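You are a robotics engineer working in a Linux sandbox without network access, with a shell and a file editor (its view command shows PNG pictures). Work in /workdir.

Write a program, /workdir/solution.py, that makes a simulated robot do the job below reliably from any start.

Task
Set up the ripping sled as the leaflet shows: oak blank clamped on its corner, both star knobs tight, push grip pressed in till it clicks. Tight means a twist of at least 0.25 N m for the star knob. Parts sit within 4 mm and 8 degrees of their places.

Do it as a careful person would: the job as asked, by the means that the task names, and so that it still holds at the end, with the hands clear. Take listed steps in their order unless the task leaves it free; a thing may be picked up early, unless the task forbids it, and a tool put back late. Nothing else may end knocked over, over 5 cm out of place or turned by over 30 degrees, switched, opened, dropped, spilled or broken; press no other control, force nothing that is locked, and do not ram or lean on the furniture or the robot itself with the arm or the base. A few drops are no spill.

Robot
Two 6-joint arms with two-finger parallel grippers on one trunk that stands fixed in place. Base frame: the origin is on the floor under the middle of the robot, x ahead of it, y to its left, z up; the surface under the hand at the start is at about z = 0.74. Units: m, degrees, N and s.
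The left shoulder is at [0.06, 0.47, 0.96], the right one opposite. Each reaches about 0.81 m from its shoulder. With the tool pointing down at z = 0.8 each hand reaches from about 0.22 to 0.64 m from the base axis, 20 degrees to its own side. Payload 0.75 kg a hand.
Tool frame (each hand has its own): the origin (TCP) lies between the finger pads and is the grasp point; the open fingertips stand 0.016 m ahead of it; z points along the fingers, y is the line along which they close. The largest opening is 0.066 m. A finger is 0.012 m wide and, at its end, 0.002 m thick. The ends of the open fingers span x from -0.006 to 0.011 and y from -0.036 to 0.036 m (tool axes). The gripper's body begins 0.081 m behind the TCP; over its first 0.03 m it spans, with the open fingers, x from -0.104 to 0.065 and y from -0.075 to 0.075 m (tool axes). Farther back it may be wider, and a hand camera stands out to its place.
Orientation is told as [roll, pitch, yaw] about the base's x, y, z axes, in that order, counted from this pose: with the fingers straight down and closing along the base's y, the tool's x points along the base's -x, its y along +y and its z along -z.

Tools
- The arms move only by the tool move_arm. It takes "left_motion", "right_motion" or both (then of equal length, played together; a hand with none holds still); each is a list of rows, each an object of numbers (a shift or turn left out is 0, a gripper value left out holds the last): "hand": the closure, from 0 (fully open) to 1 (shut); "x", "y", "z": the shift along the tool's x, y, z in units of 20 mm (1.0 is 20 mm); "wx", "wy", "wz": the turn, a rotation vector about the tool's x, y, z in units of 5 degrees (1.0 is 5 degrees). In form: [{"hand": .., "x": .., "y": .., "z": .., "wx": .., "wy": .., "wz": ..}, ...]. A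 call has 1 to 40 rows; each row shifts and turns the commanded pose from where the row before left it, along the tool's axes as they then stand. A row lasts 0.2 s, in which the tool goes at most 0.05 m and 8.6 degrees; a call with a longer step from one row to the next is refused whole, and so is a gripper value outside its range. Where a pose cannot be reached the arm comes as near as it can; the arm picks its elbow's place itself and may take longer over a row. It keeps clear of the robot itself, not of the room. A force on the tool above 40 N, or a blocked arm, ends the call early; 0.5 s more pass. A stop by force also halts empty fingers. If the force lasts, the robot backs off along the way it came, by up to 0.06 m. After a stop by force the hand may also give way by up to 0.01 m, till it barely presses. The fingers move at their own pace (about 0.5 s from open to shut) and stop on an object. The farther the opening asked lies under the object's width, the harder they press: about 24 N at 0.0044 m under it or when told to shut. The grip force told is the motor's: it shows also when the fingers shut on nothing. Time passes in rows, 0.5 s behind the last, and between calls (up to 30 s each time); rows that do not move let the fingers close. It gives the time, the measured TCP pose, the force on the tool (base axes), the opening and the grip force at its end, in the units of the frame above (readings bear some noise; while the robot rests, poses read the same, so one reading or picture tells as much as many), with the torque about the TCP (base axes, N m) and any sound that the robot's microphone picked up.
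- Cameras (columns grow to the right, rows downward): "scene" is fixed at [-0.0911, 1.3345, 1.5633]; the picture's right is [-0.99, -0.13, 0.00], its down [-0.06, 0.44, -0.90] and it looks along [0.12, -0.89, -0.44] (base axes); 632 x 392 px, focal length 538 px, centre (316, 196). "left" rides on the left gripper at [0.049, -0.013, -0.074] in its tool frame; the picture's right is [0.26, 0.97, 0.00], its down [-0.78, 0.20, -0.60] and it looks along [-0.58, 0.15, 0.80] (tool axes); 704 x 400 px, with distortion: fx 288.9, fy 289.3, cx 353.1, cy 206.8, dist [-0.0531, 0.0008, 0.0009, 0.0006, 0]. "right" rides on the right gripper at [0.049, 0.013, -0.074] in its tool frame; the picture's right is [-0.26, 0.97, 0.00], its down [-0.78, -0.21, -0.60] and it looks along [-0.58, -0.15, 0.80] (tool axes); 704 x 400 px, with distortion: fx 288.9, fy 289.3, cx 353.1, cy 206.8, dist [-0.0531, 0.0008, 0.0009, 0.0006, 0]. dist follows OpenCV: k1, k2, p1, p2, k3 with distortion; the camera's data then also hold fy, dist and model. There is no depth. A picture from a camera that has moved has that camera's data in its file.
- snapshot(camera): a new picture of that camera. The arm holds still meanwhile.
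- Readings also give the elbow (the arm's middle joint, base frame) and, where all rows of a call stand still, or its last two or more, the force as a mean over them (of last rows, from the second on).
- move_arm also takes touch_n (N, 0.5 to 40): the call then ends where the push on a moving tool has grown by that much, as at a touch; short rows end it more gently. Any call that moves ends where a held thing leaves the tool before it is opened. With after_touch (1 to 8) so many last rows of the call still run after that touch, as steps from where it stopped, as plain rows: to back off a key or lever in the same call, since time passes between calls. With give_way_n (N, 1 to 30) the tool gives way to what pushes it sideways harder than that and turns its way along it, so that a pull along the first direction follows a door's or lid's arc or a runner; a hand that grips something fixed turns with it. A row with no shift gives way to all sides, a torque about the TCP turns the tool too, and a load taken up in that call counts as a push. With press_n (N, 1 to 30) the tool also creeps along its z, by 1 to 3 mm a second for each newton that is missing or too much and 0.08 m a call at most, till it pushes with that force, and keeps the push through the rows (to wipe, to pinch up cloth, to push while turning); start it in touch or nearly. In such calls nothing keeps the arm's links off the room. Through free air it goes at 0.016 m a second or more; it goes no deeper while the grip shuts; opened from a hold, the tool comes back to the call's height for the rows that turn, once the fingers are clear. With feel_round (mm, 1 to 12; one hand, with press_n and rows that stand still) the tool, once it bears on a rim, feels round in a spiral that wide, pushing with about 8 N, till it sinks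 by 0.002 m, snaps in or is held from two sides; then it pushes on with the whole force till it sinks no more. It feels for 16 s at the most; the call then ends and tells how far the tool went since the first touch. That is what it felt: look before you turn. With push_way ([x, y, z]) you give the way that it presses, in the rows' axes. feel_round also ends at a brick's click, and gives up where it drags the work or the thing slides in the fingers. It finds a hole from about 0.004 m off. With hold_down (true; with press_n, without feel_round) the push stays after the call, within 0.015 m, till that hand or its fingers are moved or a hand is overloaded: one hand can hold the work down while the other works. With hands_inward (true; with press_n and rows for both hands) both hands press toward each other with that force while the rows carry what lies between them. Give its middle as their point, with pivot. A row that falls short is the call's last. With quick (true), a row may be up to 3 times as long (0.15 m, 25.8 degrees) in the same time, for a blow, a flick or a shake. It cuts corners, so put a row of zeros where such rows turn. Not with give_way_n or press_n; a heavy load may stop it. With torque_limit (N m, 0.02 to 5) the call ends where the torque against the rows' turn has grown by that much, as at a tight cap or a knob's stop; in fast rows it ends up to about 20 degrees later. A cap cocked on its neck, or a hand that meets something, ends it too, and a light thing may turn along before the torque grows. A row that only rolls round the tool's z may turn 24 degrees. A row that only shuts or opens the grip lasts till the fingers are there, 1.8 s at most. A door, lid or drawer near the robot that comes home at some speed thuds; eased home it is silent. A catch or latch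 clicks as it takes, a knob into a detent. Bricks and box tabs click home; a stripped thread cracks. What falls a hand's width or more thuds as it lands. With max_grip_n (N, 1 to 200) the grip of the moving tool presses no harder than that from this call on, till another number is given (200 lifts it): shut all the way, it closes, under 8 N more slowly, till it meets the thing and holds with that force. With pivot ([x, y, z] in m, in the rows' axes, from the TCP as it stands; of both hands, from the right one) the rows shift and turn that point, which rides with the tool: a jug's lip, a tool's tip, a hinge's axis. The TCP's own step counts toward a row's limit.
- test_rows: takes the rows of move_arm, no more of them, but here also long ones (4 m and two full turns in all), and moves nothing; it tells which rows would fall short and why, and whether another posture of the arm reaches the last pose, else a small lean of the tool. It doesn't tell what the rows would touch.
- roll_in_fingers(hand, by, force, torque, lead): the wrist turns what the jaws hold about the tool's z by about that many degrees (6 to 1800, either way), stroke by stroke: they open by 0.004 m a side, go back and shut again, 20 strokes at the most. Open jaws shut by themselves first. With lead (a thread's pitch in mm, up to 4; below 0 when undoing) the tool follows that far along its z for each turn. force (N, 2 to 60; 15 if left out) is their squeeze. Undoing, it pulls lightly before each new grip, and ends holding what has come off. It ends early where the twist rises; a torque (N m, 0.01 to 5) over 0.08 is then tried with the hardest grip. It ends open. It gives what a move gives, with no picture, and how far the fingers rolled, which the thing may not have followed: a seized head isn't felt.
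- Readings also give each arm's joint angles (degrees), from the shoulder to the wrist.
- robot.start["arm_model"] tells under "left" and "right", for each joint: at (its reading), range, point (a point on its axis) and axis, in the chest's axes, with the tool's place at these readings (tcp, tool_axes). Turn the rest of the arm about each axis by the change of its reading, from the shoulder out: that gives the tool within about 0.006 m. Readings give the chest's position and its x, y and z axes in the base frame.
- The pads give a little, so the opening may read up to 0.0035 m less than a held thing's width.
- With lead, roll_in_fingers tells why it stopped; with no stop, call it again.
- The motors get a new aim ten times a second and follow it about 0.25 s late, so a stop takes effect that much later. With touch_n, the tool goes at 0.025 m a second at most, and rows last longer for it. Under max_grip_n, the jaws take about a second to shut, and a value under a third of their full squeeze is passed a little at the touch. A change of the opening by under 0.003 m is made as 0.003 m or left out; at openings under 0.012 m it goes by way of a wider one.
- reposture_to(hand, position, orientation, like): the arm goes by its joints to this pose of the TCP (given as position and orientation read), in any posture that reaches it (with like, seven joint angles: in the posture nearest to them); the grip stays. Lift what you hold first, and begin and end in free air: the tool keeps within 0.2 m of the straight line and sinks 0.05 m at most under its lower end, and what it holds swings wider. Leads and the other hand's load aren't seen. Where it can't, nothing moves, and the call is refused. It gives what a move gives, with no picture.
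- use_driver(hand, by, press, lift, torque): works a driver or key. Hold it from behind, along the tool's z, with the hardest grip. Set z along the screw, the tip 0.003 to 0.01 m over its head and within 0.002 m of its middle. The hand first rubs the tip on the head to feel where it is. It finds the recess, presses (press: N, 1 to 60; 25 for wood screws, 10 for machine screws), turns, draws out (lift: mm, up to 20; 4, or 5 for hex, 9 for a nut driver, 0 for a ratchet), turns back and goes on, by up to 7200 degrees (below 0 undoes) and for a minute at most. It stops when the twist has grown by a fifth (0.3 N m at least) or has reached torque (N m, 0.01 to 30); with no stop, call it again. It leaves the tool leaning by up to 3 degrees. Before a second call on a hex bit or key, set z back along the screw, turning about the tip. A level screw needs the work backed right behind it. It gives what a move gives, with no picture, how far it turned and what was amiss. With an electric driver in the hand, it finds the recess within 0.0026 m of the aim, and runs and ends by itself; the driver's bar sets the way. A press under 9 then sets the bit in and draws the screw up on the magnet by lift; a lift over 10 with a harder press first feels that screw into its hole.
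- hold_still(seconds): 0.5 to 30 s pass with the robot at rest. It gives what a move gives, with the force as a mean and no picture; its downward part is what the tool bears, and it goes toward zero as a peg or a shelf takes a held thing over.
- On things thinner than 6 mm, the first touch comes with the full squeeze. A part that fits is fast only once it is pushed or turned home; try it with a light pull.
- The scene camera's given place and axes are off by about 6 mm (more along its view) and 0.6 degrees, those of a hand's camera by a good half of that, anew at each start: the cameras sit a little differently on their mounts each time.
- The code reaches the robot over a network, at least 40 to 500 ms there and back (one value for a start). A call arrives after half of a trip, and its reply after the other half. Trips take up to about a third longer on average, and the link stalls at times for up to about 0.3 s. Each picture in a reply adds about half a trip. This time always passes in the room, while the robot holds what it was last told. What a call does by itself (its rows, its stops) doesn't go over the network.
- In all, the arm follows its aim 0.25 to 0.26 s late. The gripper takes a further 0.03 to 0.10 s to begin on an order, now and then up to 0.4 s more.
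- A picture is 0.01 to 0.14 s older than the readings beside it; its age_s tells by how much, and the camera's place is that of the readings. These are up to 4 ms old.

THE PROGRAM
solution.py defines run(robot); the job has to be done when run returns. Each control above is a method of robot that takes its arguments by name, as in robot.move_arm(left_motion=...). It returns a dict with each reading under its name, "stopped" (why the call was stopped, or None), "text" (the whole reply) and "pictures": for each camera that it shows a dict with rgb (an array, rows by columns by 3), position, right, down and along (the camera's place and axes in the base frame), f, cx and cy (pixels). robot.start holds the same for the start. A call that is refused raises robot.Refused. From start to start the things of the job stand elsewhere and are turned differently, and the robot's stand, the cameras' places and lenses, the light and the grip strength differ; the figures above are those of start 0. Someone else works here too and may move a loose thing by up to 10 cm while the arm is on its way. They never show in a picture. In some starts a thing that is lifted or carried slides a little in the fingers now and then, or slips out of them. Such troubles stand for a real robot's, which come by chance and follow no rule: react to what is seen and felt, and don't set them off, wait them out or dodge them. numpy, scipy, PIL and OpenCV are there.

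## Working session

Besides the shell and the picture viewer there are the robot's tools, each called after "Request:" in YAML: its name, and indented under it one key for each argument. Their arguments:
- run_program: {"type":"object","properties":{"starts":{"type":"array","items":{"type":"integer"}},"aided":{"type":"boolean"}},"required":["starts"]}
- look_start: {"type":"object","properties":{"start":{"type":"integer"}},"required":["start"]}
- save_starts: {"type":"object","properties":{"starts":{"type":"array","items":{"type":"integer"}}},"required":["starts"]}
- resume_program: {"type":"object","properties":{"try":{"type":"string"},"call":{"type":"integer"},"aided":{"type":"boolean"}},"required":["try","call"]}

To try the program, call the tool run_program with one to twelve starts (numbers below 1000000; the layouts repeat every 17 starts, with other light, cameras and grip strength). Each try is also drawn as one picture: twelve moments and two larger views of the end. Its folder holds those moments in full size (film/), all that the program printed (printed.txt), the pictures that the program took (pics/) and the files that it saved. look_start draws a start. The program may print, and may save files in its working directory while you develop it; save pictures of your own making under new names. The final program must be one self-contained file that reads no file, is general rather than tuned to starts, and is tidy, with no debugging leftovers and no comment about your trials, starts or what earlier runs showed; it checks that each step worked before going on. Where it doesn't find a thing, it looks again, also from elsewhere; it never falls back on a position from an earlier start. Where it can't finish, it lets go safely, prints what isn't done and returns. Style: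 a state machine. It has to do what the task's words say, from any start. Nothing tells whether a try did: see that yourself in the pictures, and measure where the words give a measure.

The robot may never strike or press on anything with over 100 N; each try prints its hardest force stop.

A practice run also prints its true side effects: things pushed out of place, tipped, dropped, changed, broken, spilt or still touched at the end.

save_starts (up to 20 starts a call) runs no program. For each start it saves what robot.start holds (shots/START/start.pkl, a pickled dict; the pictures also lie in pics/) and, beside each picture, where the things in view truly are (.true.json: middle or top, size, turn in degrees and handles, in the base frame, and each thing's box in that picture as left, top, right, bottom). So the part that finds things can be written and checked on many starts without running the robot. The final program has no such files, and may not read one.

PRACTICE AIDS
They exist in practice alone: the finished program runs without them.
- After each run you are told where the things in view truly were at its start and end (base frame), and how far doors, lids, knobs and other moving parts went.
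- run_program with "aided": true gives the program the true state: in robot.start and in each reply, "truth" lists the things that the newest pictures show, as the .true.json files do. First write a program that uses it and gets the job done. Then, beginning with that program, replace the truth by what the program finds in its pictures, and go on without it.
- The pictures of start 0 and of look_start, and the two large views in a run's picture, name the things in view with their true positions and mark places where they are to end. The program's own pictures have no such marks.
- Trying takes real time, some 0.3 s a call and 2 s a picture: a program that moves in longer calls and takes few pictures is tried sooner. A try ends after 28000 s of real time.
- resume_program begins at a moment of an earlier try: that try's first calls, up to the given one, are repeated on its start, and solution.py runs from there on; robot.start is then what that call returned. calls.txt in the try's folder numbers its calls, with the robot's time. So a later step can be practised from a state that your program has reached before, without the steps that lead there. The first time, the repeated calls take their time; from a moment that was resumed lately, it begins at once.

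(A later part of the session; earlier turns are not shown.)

```bash
cd /workdir && cat src/a_geom.py src/b_shape.py src/c_view.py
```

```text
import math

import cv2
import numpy as np
from scipy.spatial.transform import Rotation

MM = 0.001
DEG = math.pi / 180
UP = np.array([0.0, 0.0, 1.0])


# ---------------------------------------------------------------- rigid motions

def rot(vector):
    return cv2.Rodrigues(np.asarray(vector, float))[0]


def rot_x(a):
    c, s = math.cos(a), math.sin(a)
    return np.array([[1, 0, 0], [0, c, -s], [0, s, c]])


def rot_y(a):
    c, s = math.cos(a), math.sin(a)
    return np.array([[c, 0, s], [0, 1, 0], [-s, 0, c]])


def rot_z(a):
    c, s = math.cos(a), math.sin(a)
    return np.array([[c, -s, 0], [s, c, 0], [0, 0, 1]])


def rotvec(R):
    v = np.array([R[2, 1] - R[1, 2], R[0, 2] - R[2, 0], R[1, 0] - R[0, 1]]) / 2
    s, c = math.sqrt(v @ v), (R[0, 0] + R[1, 1] + R[2, 2] - 1) / 2
    if c < -0.9:
        return Rotation.from_matrix(R).as_rotvec()
    return v if s < 1e-9 else v * math.atan2(s, c) / s


def frame(R=None, p=(0, 0, 0)):
    T = np.eye(4)
    if R is not None:
        T[:3, :3] = R
    T[:3, 3] = p
    return T


def shift(x=0.0, y=0.0, z=0.0):
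    return frame(None, (x, y, z))


def inv(T):
    return frame(T[:3, :3].T, -T[:3, :3].T @ T[:3, 3])


def apply(T, points):
    return np.asarray(points, float) @ T[:3, :3].T + T[:3, 3]


def nudge(step):
    """The small motion given as three shifts and a rotation vector."""
    return frame(rot(step[3:]), step[:3])


def gap(A, B):
    """The small motion, in A's axes, that takes A to B."""
    D = inv(A) @ B
    return np.r_[D[:3, 3], rotvec(D[:3, :3])]


def skew(v):
    return np.array([[0, -v[2], v[1]], [v[2], 0, -v[0]], [-v[1], v[0], 0]])


def adjoint(T):
    """Maps a small motion from T's own axes into those that T is given in."""
    A = np.zeros((6, 6))
    A[:3, :3] = A[3:, 3:] = T[:3, :3]
    A[:3, 3:] = skew(T[:3, 3]) @ T[:3, :3]
    return A


def spread(*sigmas):
    """A covariance from three deviations in millimetres and three in degrees."""
    return np.diag((np.array(sigmas, float) * [MM, MM, MM, DEG, DEG, DEG]) ** 2)


def norm(v):
    return float(np.linalg.norm(v))


def unit(v):
    v = np.asarray(v, float)
    return v / np.maximum(np.linalg.norm(v, axis=-1, keepdims=True), 1e-12)


def wrap(a, period=2 * math.pi):
    return (a + period / 2) % period - period / 2


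def heading(v):
    return math.atan2(v[1], v[0])
from a_geom import *


# ---------------------------------------------------------------- shapes

def prism_planes(outline, z0, z1):
    """Half-spaces n.p <= d of an upright prism over a convex, anticlockwise outline."""
    a = np.asarray(outline, float)
    along = unit(np.roll(a, -1, 0) - a)
    n = np.c_[along[:, 1], -along[:, 0]]
    sides = np.c_[n, np.zeros(len(a)), (n * a).sum(1)]
    return np.vstack([sides, [0, 0, 1, z1], [0, 0, -1, -z0]])


def rectangle(size_x, size_y, x=0.0, y=0.0):
    return np.array([[-1, -1], [1, -1], [1, 1], [-1, 1]]) * [size_x / 2, size_y / 2] + [x, y]


def polygon(radius, x=0.0, y=0.0, sides=12, turn=0.0):
    a = np.arange(sides) * 2 * math.pi / sides + turn
    return np.c_[x + radius * np.cos(a), y + radius * np.sin(a)]


def entry_exit(planes, starts, end):
    """The span of each segment from starts to end that lies within a convex solid."""
    room = planes[:, 3] - starts @ planes[:, :3].T
    rate = room - (planes[:, 3] - planes[:, :3] @ end)
    rate[np.abs(rate) < 1e-12] = 1e-12
    t = room / rate
    return (np.maximum(np.where(rate < 0, t, -1).max(1), 0), np.minimum(np.where(rate > 0, t, 2).min(1), 1))


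class Shape:
    """A rigid thing as its creases, its turned surfaces and its convex solids with their cavities."""

    def __init__(self, spacing=1.5 * MM):
        self.spacing = spacing
        self.points = np.zeros((0, 3))
        self.tangents = np.zeros((0, 3))
        self.turned = np.zeros((0, 6))
        self.solids = []

    def add(self, points, tangents):
        self.points = np.vstack([self.points, points])
        self.tangents = np.vstack([self.tangents, np.broadcast_to(tangents, points.shape)])

    def line(self, a, b):
        a, b = np.array(a, float), np.array(b, float)
        count = max(1, round(norm(b - a) / self.spacing) - 1)
        self.add(a + np.outer(np.arange(1, count + 1) / (count + 1), b - a), unit(b - a))

    def loop(self, outline, z):
        for a, b in zip(outline, np.roll(outline, -1, 0)):
            self.line([*a, z], [*b, z])

    def circle(self, radius, z, x=0.0, y=0.0):
        count = max(20, round(2 * math.pi * radius / self.spacing))
        ring = polygon(1, sides=count)
        self.add(np.c_[ring * radius + [x, y], np.full(count, z)], np.c_[-ring[:, 1], ring[:, 0], np.zeros(count)])

    def cage(self, outline, z0, z1):
        self.loop(outline, z0)
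        self.loop(outline, z1)
        for corner in outline:
            self.line([*corner, z0], [*corner, z1])

    def solid(self, planes, cavities=()):
        self.solids.append((planes, list(cavities)))

    def lathe(self, profile, x=0.0, y=0.0):
        """A turned surface; the profile lists (radius, height) going upward."""
        profile = np.asarray(profile, float)
        for a, b in zip(profile, profile[1:]):
            count = max(1, round(norm(b - a) / self.spacing))
            at = a + np.outer((np.arange(count) + 0.5) / count, b - a)
            along = unit(b - a)
            self.turned = np.vstack([self.turned, np.c_[at, np.tile([along[1], -along[0], x, y], (count, 1))]])

    def rod(self, radius, z0, z1, x=0.0, y=0.0, cavities=()):
        self.circle(radius, z0, x, y)
        self.circle(radius, z1, x, y)
        self.lathe([(radius, z0), (radius, z1)], x, y)
        self.solid(prism_planes(polygon(radius, x, y), z0, z1), cavities)

    def hides(self, points, eye):
        """Which of the points the shape hides from the eye."""
        hidden = np.zeros(len(points), bool)
        least = 0.7 * MM / np.linalg.norm(points - eye, axis=1)
        for planes, cavities in self.solids:
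            t0, t1 = entry_exit(planes, points, eye)
            hit = np.flatnonzero((t1 - t0 > least) & ~hidden)
            for cavity in cavities:
                if len(hit):
                    c0, c1 = entry_exit(cavity, points[hit], eye)
                    open_span = np.maximum(np.minimum(c1, t1[hit]) - np.maximum(c0, t0[hit]), 0)
                    hit = hit[t1[hit] - t0[hit] - open_span > least[hit]]
            hidden[hit] = True
        return hidden

    def outlines(self, eye):
        """The points and tangents of all creases and contours that face the eye."""
        r, z, nr, nz, x, y = self.turned.T
        reach = np.hypot(eye[0] - x, eye[1] - y)
        cosine = (nr * r - nz * (eye[2] - z)) / (nr * reach + 1e-12)
        ok = np.abs(cosine) < 0.98
        r, z, nr, nz, x, y = np.tile(self.turned[ok], (2, 1)).T
        half = np.arccos(cosine[ok])
        angle = np.arctan2(eye[1] - y, eye[0] - x) + np.r_[half, -half]
        c, s = np.cos(angle), np.sin(angle)
        contour = np.c_[x + r * c, y + r * s, z]
        points = np.vstack([self.points, contour])
        tangents = np.vstack([self.tangents, unit(np.cross(np.c_[nr * c, nr * s, nz], contour - eye))])
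        seen = ~self.hides(points, eye)
        return points[seen], tangents[seen]
from b_shape import *


# ---------------------------------------------------------------- pictures

class View:
    """One picture of a hand camera, with its lens and the pixels that the fingers leave free."""

    BINS = 8

    def __init__(self, picture):
        self.focal = np.array([picture["f"], picture.get("fy", picture["f"])], float)
        self.centre = np.array([picture["cx"], picture["cy"]], float)
        self.dist = np.array(picture.get("dist", np.zeros(5)), float)
        self.rgb = np.asarray(picture["rgb"])
        self.image = cv2.GaussianBlur(self.rgb.astype(np.float32), (0, 0), 0.6)
        self.free = np.ones(self.rgb.shape[:2], np.uint8)
        self.fields = {}

    def pixels(self, points):
        z = np.maximum(points[..., 2], 1e-4)
        x, y = points[..., 0] / z, points[..., 1] / z
        r2 = np.minimum(x * x + y * y, 4.0)
        k1, k2, p1, p2, k3 = self.dist
        gain = 1 + r2 * (k1 + r2 * (k2 + r2 * k3))
        bent = [x * gain + 2 * p1 * x * y + p2 * (r2 + 2 * x * x), y * gain + p1 * (r2 + 2 * y * y) + 2 * p2 * x * y]
        return np.stack(bent, -1) * self.focal + self.centre

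    def rays(self, pixels):
        K = np.array([[self.focal[0], 0, self.centre[0]], [0, self.focal[1], self.centre[1]], [0, 0, 1]])
        flat = cv2.undistortPointsIter(np.asarray(pixels, float).reshape(-1, 1, 2), K, self.dist, None, None,
                                       (3, 30, 1e-9))[:, 0]
        return np.c_[flat, np.ones(len(flat))]

    def cell(self, pixels):
        """Rows and columns of the pixels, and whether they lie in the free part of the picture."""
        height, width = self.free.shape
        col, row = np.rint(np.clip(pixels[..., 0], 0, width - 1)), np.rint(np.clip(pixels[..., 1], 0, height - 1))
        col, row = col.astype(int), row.astype(int)
        return row, col, (col > 1) & (col < width - 2) & (row > 1) & (row < height - 2) & (self.free[row, col] > 0)

    def shows(self, pixels):
        return self.cell(pixels)[2]

    def field(self, blur):
        """For each direction of the normal, how near each pixel lies to a clear edge."""
        if blur not in self.fields:
            smooth = cv2.GaussianBlur(self.image, (0, 0), 0.8)
            level = 0.03 * smooth.mean(2) + 2
            gx, gy = cv2.Sobel(smooth, -1, 1, 0, scale=1 / 8), cv2.Sobel(smooth, -1, 0, 1, scale=1 / 8)
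            xx, xy, yy = (gx * gx).mean(2), (gx * gy).mean(2), (gy * gy).mean(2)
            power = (xx + yy) / level ** 2
            clear = power / (power + 1) * cv2.erode(self.free, np.ones((3, 3), np.uint8))
            angle = 0.5 * np.arctan2(2 * xy, xx - yy)
            disc = cv2.getStructuringElement(cv2.MORPH_ELLIPSE, (2 * (blur // 2) + 1,) * 2)
            layers = [(clear * np.cos(angle - k * math.pi / self.BINS) ** 12).astype(np.float32)
                      for k in range(self.BINS)]
            self.fields[blur] = np.array([cv2.GaussianBlur(cv2.dilate(layer, disc), (0, 0), blur / 3)
                                          for layer in layers])
        return self.fields[blur]


def scan(view, shape, pose, motions, blur, most=160):
    """Scores the shape at pose @ motion for many small motions at once."""
    points, tangents = shape.outlines(inv(pose)[:3, 3])
    every = max(1, len(points) // most)
    points, tangents = points[::every], tangents[::every]
    poses = pose @ np.asarray(motions)
    turn = poses[:, :3, :3].transpose(0, 2, 1)
    seen = points @ turn + poses[:, None, :3, 3]
    at = view.pixels(seen)
    along = view.pixels(seen + 1e-4 * tangents @ turn) - at
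    bins = np.rint(np.arctan2(along[..., 0], -along[..., 1]) * view.BINS / math.pi).astype(int) % view.BINS
    row, col, shown = view.cell(at)
    shown &= seen[..., 2] > 0.02
    return (view.field(blur)[bins, row, col] * shown).sum(1) / (shown.sum(1) + 0.1 * len(points) + 1e-9)


def peaks(scores, motions, count, apart):
    """The best motions that differ from each other by more than so many metres."""
    marks = np.asarray(motions)[:, :3] @ np.array([[0.03, 0, 0, 1], [0, 0.03, 0, 1]]).T
    scores, best = np.array(scores), []
    while len(best) < count and scores.max() > 0:
        k = int(scores.argmax())
        best.append(motions[k])
        scores[np.abs(marks - marks[k]).max((1, 2)) < apart] = 0
    return best


def probe(view, shape, pose, reach, others):
    """Looks across the shape's outlines for edges: their offsets, their clearness, and how a motion shifts them."""
    points, tangents = shape.outlines(inv(pose)[:3, 3])
    seen = apply(pose, points)
    at = view.pixels(seen)
    ok = view.shows(at) & (seen[:, 2] > 0.02)
    for other, other_pose in others:
        back = inv(other_pose)
        ok[ok] = ~other.hides(apply(back, seen[ok]), back[:3, 3])
    if not ok.any():
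        return np.zeros((0, 6)), np.zeros((0, 1)), np.zeros((0, 1))
    points, tangents, seen, at = points[ok], tangents[ok], seen[ok], at[ok]
    along = unit(view.pixels(seen + 1e-4 * tangents @ pose[:3, :3].T) - at)
    across = np.c_[along[:, 1], -along[:, 0]]
    rate = np.stack([((view.pixels(seen + 1e-5 * pose[:3, k]) - at) * across).sum(1) / 1e-5 for k in range(3)], 1)
    step = 0.5 if reach < 5 else 1.0
    offsets = np.arange(-reach - 1.0, reach + 1.01, step)
    line = at[:, None] + offsets[None, :, None] * across[:, None]
    profile = sum(cv2.remap(view.image, (line + side * along[:, None]).astype(np.float32), None, cv2.INTER_CUBIC,
                            borderMode=cv2.BORDER_REPLICATE) for side in (-1, 0, 1)) / 3
    slope = np.linalg.norm(profile[:, 2:] - profile[:, :-2], axis=2) / (2 * step * math.sqrt(3))
    slope *= view.shows(line[:, 1:-1])
    before, here, after = slope[:, :-2], slope[:, 1:-1], slope[:, 2:]
    peak = (here > before) & (here >= after) & (before > 0) & (after > 0)
    found = offsets[2:-2] + peak * step * 0.5 * (before - after) / np.minimum(before - 2 * here + after, -1e-6)
    power = (peak * here / (0.03 * profile[:, 2:-2].mean(2) + 2)) ** 2
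    return np.c_[rate, np.cross(points, rate)], found, power / (1 + power)


class Match:
    """A shape laid over the edges of one picture or more: its pose, what they tell of it, and how well it fits."""

    def __init__(self, pose, info, score, count):
        self.pose, self.info, self.score, self.count = pose, info, score, count

    @property
    def merit(self):
        return self.score * self.count / (self.count + 15)


def fit(sights, shape, prior, cov, widths=(4, 2, 1.2, 0.8), start=None):
    """Fits the shape's pose to sights, each a view, its camera's pose and the (shape, pose) pairs in the way."""
    pose = prior if start is None else start
    stiffness = np.linalg.inv(cov)
    for width in widths:
        probes = []
        for view, camera, others in sights:
            back = inv(camera)
            probes.append(probe(view, shape, back @ pose, max(3, round(2.5 * width)),
                                [(other, back @ where) for other, where in others]))
        probes = [p for p in probes if len(p[0])]
        if not probes:
            return Match(prior, np.zeros((6, 6)), 0.0, 0)
        rate, found, clear = (np.vstack(part) for part in zip(*probes))
        step, pull = np.zeros(6), stiffness @ gap(pose, prior)
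        for _ in range(5):
            weights = clear * np.exp(-0.5 * ((found - (rate @ step)[:, None]) / width) ** 2)
            total = weights.sum(1)
            trust = total / (total + 0.3) / (3 * width ** 2)
            info = rate.T @ (rate * trust[:, None])
            step = np.linalg.solve(info + stiffness, rate.T @ (trust * (weights * found).sum(1) / (total + 1e-9)) + pull)
        pose = pose @ nudge(step)
    return Match(pose, info, float(weights.max(1).mean()), len(rate))
```

```bash
cd /workdir && cat src/d_hand.py src/e_parts.py src/f_arm.py
```

```text
from c_view import *


# ---------------------------------------------------------------- the gripper

OPEN = 0.0661
TIP = 0.016
TIP_X = 0.0036
# A finger's corners in millimetres: x, distance out from its pad, z.
FINGER_EDGES = [((-1.3, -0.3, 16.0), (8.4, -0.3, 16.0)), ((-1.3, -0.3, 16.0), (-22.9, 6.0, -43.3)),
                ((8.4, 2.3, 16.0), (17.3, 21.4, -28.3)), ((2.4, 1.8, -1.7), (-12.8, 6.0, -43.3)),
                ((2.4, 1.8, -1.7), (9.5, 5.5, -38.3))]
FINGER_BLADE = [(-1.3, -0.3, 16), (8.4, -0.3, 16), (8.4, 2.3, 16), (-1.3, 2.3, 16), (19, 5, -34), (18.5, 24, -34),
                (-30, 8, -62), (-20, 30, -62), (16, 8, -62), (16, 34, -62)]
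FINGER_ROOT = [(x, y, z) for y in (6, 28) for x, z in ((19, -34), (27, -42), (28, -51), (22, -58), (14, -70), (-10, -70))]


def on_fingers(corners, width):
    """The corners on both fingers at this opening, in the tool's frame."""
    points = np.array(corners, float) * MM + [0, width / 2, 0]
    return points, points * [1, -1, 1]


def finger_shape(width):
    shape = Shape(1.5 * MM)
    for edge in FINGER_EDGES:
        for a, b in on_fingers(edge, width):
            shape.line(a, b)
    return shape


def free_pixels(view, mount, width):
    """Marks the pixels that the fingers don't cover."""
    free = np.ones(view.free.shape, np.uint8)
    share = np.linspace(0, 1, 9)[:, None, None, None]
    for corners in (FINGER_BLADE, FINGER_ROOT):
        for points in on_fingers(corners, width):
            seen = apply(inv(mount), (points[:, None] * share + points[None] * (1 - share)).reshape(-1, 3))
            seen = seen[np.hypot(seen[:, 0], seen[:, 1]) < 2 * seen[:, 2]]
            if len(seen):
                cv2.fillConvexPoly(free, cv2.convexHull(np.rint(view.pixels(seen)).astype(np.int32)), 0)
    return cv2.erode(free, np.ones((5, 5), np.uint8))


def find_mount(views, width, told):
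    """Where the camera truly sits in the tool's frame, from the fingers' edges in its pictures."""
    shape = finger_shape(width)
    across, along = np.arange(-10, 10.1, 2) * MM, np.arange(-24, 24.1, 3) * MM
    motions = np.array([shift(*told[:3, :3] @ (x, y, z)) for x in across for y in across for z in along])
    scores = sum(scan(view, shape, inv(told), motions, 9, 100) for view in views)
    sights = [(view, told, []) for view in views]
    best = max((fit(sights, shape, np.eye(4), spread(8, 8, 8, 0.5, 0.5, 0.5), (5, 3, 2, 1.2, 0.8, 0.8), motion)
                for motion in peaks(scores, motions, 5, 3 * MM)), key=lambda match: match.score)
    return inv(best.pose) @ told, best.score
from d_hand import *


# ---------------------------------------------------------------- the kit, in millimetres

def mm(*values):
    return np.array(values, float) * MM


def box_shape(size_x, size_y, height, x=0.0, cavities=(), spacing=1.5):
    shape = Shape(spacing * MM)
    outline = rectangle(*mm(size_x, size_y, x))
    shape.cage(outline, 0, height * MM)
    shape.solid(prism_planes(outline, 0, height * MM), cavities)
    return shape


def sled_shape():
    """The origin is the middle of the plate's top; the holes for posts and grip are on its +x side."""
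    shape, cavities = Shape(3 * MM), []
    plate = rectangle(*mm(129, 300))
    shape.loop(plate, 0)
    shape.circle(*mm(6.05, 0, 38, 0))
    for side in (-1, 1):
        for size_x, size_y, y, depth in ((49.3, 37.3, 70, 8), (31.2, 17.2, 129, 14)):
            pocket = rectangle(*mm(size_x, size_y, -32, side * y))
            shape.loop(pocket, 0)
            shape.loop(pocket, -depth * MM)
            cavities.append(prism_planes(pocket, -depth * MM, 0.01))
        stud = mm(10, side * 70)
        shape.circle(*mm(6.25, 0, 44, side * 70))
        shape.lathe([mm(3.95, 40), mm(3.95, 74)], *stud)
        shape.circle(*mm(3.1, 76), *stud)
        shape.solid(prism_planes(polygon(3.95 * MM, *stud), 0, 75.5 * MM))
    shape.solid(prism_planes(plate, -18 * MM, 0), cavities)
    return shape


def vee_shape():
    shape = Shape(1.5 * MM)
    profile = mm((-24, 0), (24, 0), (24, 29.8), (14, 29.8), (0, 15.8), (-14, 29.8), (-24, 29.8))
    for (x, z), (x0, z0) in zip(profile, np.roll(profile, 1, 0)):
        shape.line((x, -18 * MM, z), (x, 18 * MM, z))
        for y in mm(-18, 18):
            shape.line((x, y, z), (x0, y, z0))
    groove = np.array([[1, 0, -1, -15.8 * MM], [-1, 0, -1, -15.8 * MM]]) / math.sqrt(2)
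    shape.solid(prism_planes(rectangle(*mm(48, 36)), 0, 29.8 * MM), [groove])
    return shape


def post_shape():
    shape = Shape(1.2 * MM)
    shape.rod(*mm(5.7, 0, 13))
    shape.rod(*mm(11, 13, 62))
    shape.lathe(mm((3.95, 62), (3.95, 73)))
    shape.circle(*mm(3.95, 62))
    shape.circle(*mm(2.55, 74.8))
    shape.solid(prism_planes(polygon(3.95 * MM), *mm(62, 74)))
    return shape


def grip_shape():
    shape = Shape(1.2 * MM)
    profile = mm((12.2, 12.8), (11.4, 19), (9.4, 24), (9.3, 37), (10.8, 44), (14.3, 50), (16.6, 55), (17.4, 60),
                 (17.2, 65), (16.4, 69), (14.5, 72), (9.6, 75.3), (4, 77.3))
    shape.rod(*mm(5.95, 0, 12.8))
    shape.circle(*profile[0])
    shape.lathe(profile)
    for radius, z0, z1 in ((11.6, 12.8, 18), (9, 18, 74), (13.8, 50, 71.5), (16.2, 55, 68.5)):
        shape.solid(prism_planes(polygon(radius * MM), *mm(z0, z1)))
    return shape


def bar_shape():
    """The origin lies under the stud's hole; the hole for the heel post's pin is on its +x side."""
    shape = box_shape(100.3, 23.8, 15.9, -4)
    for x in (0, 34):
        shape.circle(*mm(4.95, 15.9, x))
    return shape


def washer_shape():
    shape = Shape(1.0 * MM)
    shape.circle(*mm(12.1, 2))
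    shape.circle(*mm(4.5, 2))
    shape.solid(prism_planes(polygon(11.8 * MM), 0, 1.8 * MM))
    return shape


def knob_shape():
    """A lobe points along x."""
    shape = Shape(1.2 * MM)
    angle = np.arange(96) * 2 * math.pi / 96
    for mean, z in ((16.75, 23), (18.3, 12.8)):
        radius = mean + 1.57 * np.cos(6 * angle)
        rim = np.c_[radius * np.cos(angle), radius * np.sin(angle), np.full(96, z)] * MM
        shape.add(rim, unit(np.roll(rim, -1, 0) - np.roll(rim, 1, 0)))
    shape.circle(*mm(6.4, 23))
    shape.circle(*mm(4.4, 23))
    shape.rod(*mm(9.7, 0, 12.8))
    shape.solid(prism_planes(polygon(19 * MM, sides=6), *mm(13.3, 22.8)))
    return shape


def blank_shape():
    """The origin is the blank's middle; it is long along y."""
    shape = Shape(2.5 * MM)
    outline = rectangle(*mm(29.8, 238.5))
    shape.cage(outline, *mm(-14.9, 14.9))
    shape.solid(prism_planes(outline, *mm(-14.9, 14.9)))
    return shape


SHAPES = {"sled": sled_shape(), "vee block": vee_shape(), "end stop": box_shape(29.4, 15.4, 51.7),
          "push grip": grip_shape(), "heel post": post_shape(), "blank": blank_shape(), "clamp bar": bar_shape(),
          "washer": washer_shape(), "star knob": knob_shape()}
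from e_parts import *


# ---------------------------------------------------------------- the arms

UPPER_ARM = (0.05955, 0.3)
FOREARM = 0.3
HAND = 0.2
CRANK = math.atan2(*UPPER_ARM)
DOWN = np.diag([-1.0, 1.0, -1.0])
JOINTS = [0, 1, 3, 4, 5, 6]
# How far an arm may truly be from its readings: its stand's shift and tilt, its joints' zeros, its camera's seat.
ARM_ERRORS = np.r_[mm(6, 6, 3), np.array([0.4, 0.4, 1.5, 1, 1, 4, 2, 4]) * DEG, mm(0.6, 0.6, 0.6), [0.15 * DEG] * 3]


def spin(axis, angles):
    """Turns about the y (1) or z (2) axis, one matrix for each angle."""
    R = np.zeros(np.shape(angles) + (3, 3))
    a, b = (2, 0) if axis == 1 else (0, 1)
    R[..., axis, axis] = 1
    R[..., a, a] = R[..., b, b] = np.cos(angles)
    R[..., b, a] = np.sin(angles)
    R[..., a, b] = -np.sin(angles)
    return R


class Arm:
    """One arm: where it reads, where it was told to be, and how far its readings are from the truth."""

    def __init__(self, robot, side):
        self.robot, self.side = robot, side
        start, model = robot.start, robot.start["arm_model"][side]
        self.sign = math.copysign(1, model["axis"][0][2])
        self.shoulder = np.array(start["chest position"]) + model["point"][1]
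        self.limits = np.radians(np.array(model["range"])[JOINTS])
        self.errors = np.zeros(len(ARM_ERRORS))
        self.note(start)
        picture = start["pictures"][side]
        axes = Rotation.from_matrix(np.array([picture["right"], picture["down"], picture["along"]]).T).as_matrix()
        self.seat = inv(self.chain(self.q)) @ frame(axes, picture["position"])
        self.aim = self.q.copy()
        self.hand = 0.0

    def note(self, reply):
        self.reply = reply
        turn = Rotation.from_euler("xyz", self.read("orientation"), degrees=True).as_matrix() @ DOWN
        self.q = self.solve(frame(turn, self.read("position")))[0]
        self.width = float(self.read("width"))

    def read(self, name):
        return np.array(self.reply[f"{self.side}_{name}"], float)

    def chain(self, q):
        """The tool's pose at these joint angles, as the robot reckons it."""
        q = np.asarray(q)
        upper = spin(2, self.sign * q[..., 0]) @ spin(1, q[..., 1])
        fore = upper @ spin(1, q[..., 2])
        tool = fore @ spin(2, self.sign * q[..., 3]) @ spin(1, q[..., 4]) @ spin(2, self.sign * q[..., 5])
        T = np.zeros(q.shape[:-1] + (4, 4))
        T[..., :3, :3], T[..., 3, 3] = tool, 1
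        T[..., :3, 3] = self.shoulder + upper @ [UPPER_ARM[0], 0, UPPER_ARM[1]] + FOREARM * fore[..., 2] + HAND * tool[..., 2]
        return T

    def solve(self, T):
        """The joint angles for a pose as the robot reckons it, and the reach to spare in metres."""
        wrist = T[..., :3, 3] - HAND * T[..., :3, 2] - self.shoulder
        out, far, upper = np.hypot(wrist[..., 0], wrist[..., 1]), np.linalg.norm(wrist, axis=-1), math.hypot(*UPPER_ARM)
        bend = np.arccos(np.clip((far ** 2 - upper ** 2 - FOREARM ** 2) / (2 * upper * FOREARM), -1, 1))
        lift = np.arctan2(out, wrist[..., 2]) - np.arctan2(FOREARM * np.sin(bend), upper + FOREARM * np.cos(bend)) - CRANK
        swing = np.arctan2(wrist[..., 1], wrist[..., 0])
        M = np.swapaxes(spin(2, swing) @ spin(1, lift + bend + CRANK), -1, -2) @ T[..., :3, :3]
        q = [self.sign * swing, lift, bend + CRANK, self.sign * np.arctan2(M[..., 1, 2], M[..., 0, 2]),
             np.arccos(np.clip(M[..., 2, 2], -1, 1)), self.sign * np.arctan2(M[..., 2, 1], -M[..., 2, 0])]
        return np.stack(q, -1), upper + FOREARM - far

    def stand(self, errors):
        return shift(*self.shoulder) @ nudge(np.r_[errors[:5], 0]) @ shift(*-self.shoulder)

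    def pose(self, q=None, errors=None):
        """The tool's true pose."""
        errors = self.errors if errors is None else errors
        return self.stand(errors) @ self.chain((self.q if q is None else q) + errors[5:11])

    def camera(self, q=None, errors=None):
        errors = self.errors if errors is None else errors
        return self.pose(q, errors) @ self.seat @ nudge(errors[11:])

    def joints(self, T):
        """The readings at which the tool truly has this pose, and the reach to spare."""
        q, spare = self.solve(inv(self.stand(self.errors)) @ T)
        return q - self.errors[5:11], spare

    def room(self, q):
        """How far these joint angles keep from their limits and from the wrist's dead point."""
        return np.minimum(np.minimum(q - self.limits[:, 0], self.limits[:, 1] - q).min(-1), q[..., 4] - 10 * DEG)

    def sag(self, q):
        """How far the soft joints hang beyond their aim under the arm's weight."""
        hand = math.sin(q[1] + q[2] + q[4])
        return np.array([0, 1.1 + 0.5 * hand, 0.4, 0, 0.5 * hand - 0.1, 0]) * DEG

    def sync(self):
        """Sets the commanded pose anew, at the pose that is read."""
        aim = self.q - self.sag(self.q)
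        T = self.chain(aim)
        angles = Rotation.from_matrix(T[:3, :3] @ DOWN).as_euler("xyz", degrees=True)
        self.note(self.robot.reposture_to(hand=self.side, position=T[:3, 3].tolist(), orientation=angles.tolist(),
                                          like=np.insert(np.degrees(aim), 2, 0).tolist()))
        self.aim = aim

    def play(self, aims, hand=None, **options):
        """Sends one row for each set of joint angles; tells why the motion was stopped, if it was."""
        self.hand = self.hand if hand is None else float(np.clip(hand, 0, 1))
        for first in range(0, len(aims), 40):
            chunk = list(aims[first:first + 40])
            poses = self.chain(np.array([self.aim] + chunk))
            steps = [gap(a, b) / [0.02, 0.02, 0.02, 5 * DEG, 5 * DEG, 5 * DEG] for a, b in zip(poses, poses[1:])]
            rows = [dict(zip(("x", "y", "z", "wx", "wy", "wz"), step.tolist()), hand=self.hand) for step in steps]
            self.note(self.robot.move_arm(**{self.side + "_motion": rows}, **options))
            self.aim = np.array(chunk[-1])
            if self.reply["stopped"]:
                return self.reply["stopped"]
        return None

    def route(self, corners, pace):
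        """Joint angles through the corners from the present aim, at so many metres a row at most, eased at both ends."""
        corners = np.array([self.aim] + list(corners))
        fine = np.vstack([corners[:1]] + [np.linspace(a, b, 25)[1:] for a, b in zip(corners, corners[1:])])
        poses = self.chain(fine)
        moved = np.linalg.norm(np.diff(poses[:, :3, 3], axis=0), axis=1)
        turned = np.linalg.norm(np.diff(poses[:, :3, :3], axis=0), axis=(1, 2)) / math.sqrt(2)
        rows = np.r_[0, np.cumsum(np.maximum(moved / pace, turned / min(7.5 * DEG, pace / 0.08)) + 1e-9)]
        count = math.ceil(rows[-1] + 0.5) + 1
        speeds = np.minimum(np.minimum(np.arange(count) + 0.5, count - np.arange(count) - 0.5) / 1.5, 1)
        while rows[-1] > speeds.sum():
            speeds = np.insert(speeds, len(speeds) // 2, 1)
        at = np.cumsum(speeds) / speeds.sum() * rows[-1]
        return np.stack([np.interp(at, rows, joint) for joint in fine.T], 1)

    def move(self, *corners, pace=0.035, **options):
        """Goes through these joint readings, allowing for the sag."""
        return self.play(self.route([q - self.sag(q) for q in corners], pace), **options)

    def grip(self, width, rows=3):
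        return self.play([self.aim] * rows, hand=1 - width / OPEN)


class Sight:
    """A picture together with the readings at which it was taken."""

    def __init__(self, arm, picture):
        self.arm, self.q, self.width = arm, arm.q.copy(), arm.width
        self.view = View(picture)

    def mask(self):
        self.view.free, self.view.fields = free_pixels(self.view, self.arm.seat, self.width), {}
        return self

    @property
    def camera(self):
        return self.arm.camera(self.q)


class Gauge:
    """A Kalman filter over both arms' errors and the sled's pose, fed with sightings of the sled."""

    SCATTER = spread(0.25, 0.25, 0.25, 0.06, 0.06, 0.06)

    def __init__(self, arms, sled):
        self.arms, self.origin = list(arms), sled
        self.first = np.diag(np.r_[ARM_ERRORS, ARM_ERRORS, mm(50, 50, 10), 0.1 * DEG, 0.1 * DEG, 15 * DEG] ** 2)
        self.cov = self.first.copy()
        self.set(np.zeros(len(self.cov)))

    def set(self, state):
        self.state = state
        self.sled = self.origin @ nudge(state[-6:])
        for arm in self.arms:
            arm.errors = state[self.part(arm)]

    def part(self, arm):
        first = self.arms.index(arm) * len(ARM_ERRORS)
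        return slice(first, first + len(ARM_ERRORS))

    def predict(self, arm, q):
        """The sled's pose in the camera's frame, and how it changes with the state."""
        def seen(state):
            return inv(arm.camera(q, state[self.part(arm)])) @ self.origin @ nudge(state[-6:])

        pose, size = seen(self.state), len(self.state)
        rate = np.zeros((6, size))
        for k in [*range(size)[self.part(arm)], *range(size - 6, size)]:
            rate[:, k] = gap(pose, seen(self.state + 1e-5 * np.eye(size)[k])) / 1e-5
        return pose, rate

    def doubt(self, sight):
        rate = self.predict(sight.arm, sight.q)[1]
        return rate @ self.cov @ rate.T + self.SCATTER

    def learn(self, sightings, afresh=False):
        """Takes in (arm, readings, sled's pose in the camera's frame, information on it) for some pictures."""
        before = np.zeros(len(self.state)) if afresh else self.state
        for _ in range(4 if afresh else 1):
            info = np.linalg.inv(self.first if afresh else self.cov)
            pull = info @ (before - self.state)
            for arm, q, seen, told in sightings:
                pose, rate = self.predict(arm, q)
                weight = told @ np.linalg.inv(np.eye(6) + self.SCATTER @ told)
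                info, pull = info + rate.T @ weight @ rate, pull + rate.T @ weight @ gap(pose, seen)
            self.set(self.state + np.linalg.solve(info, pull))
        self.cov = np.linalg.inv(info)

    def loosen(self, metres, angle):
        """Allows for the sled having been moved on the table."""
        self.cov[-6:, -6:] += np.diag([metres ** 2, metres ** 2, 0, 0, 0, angle ** 2])
```

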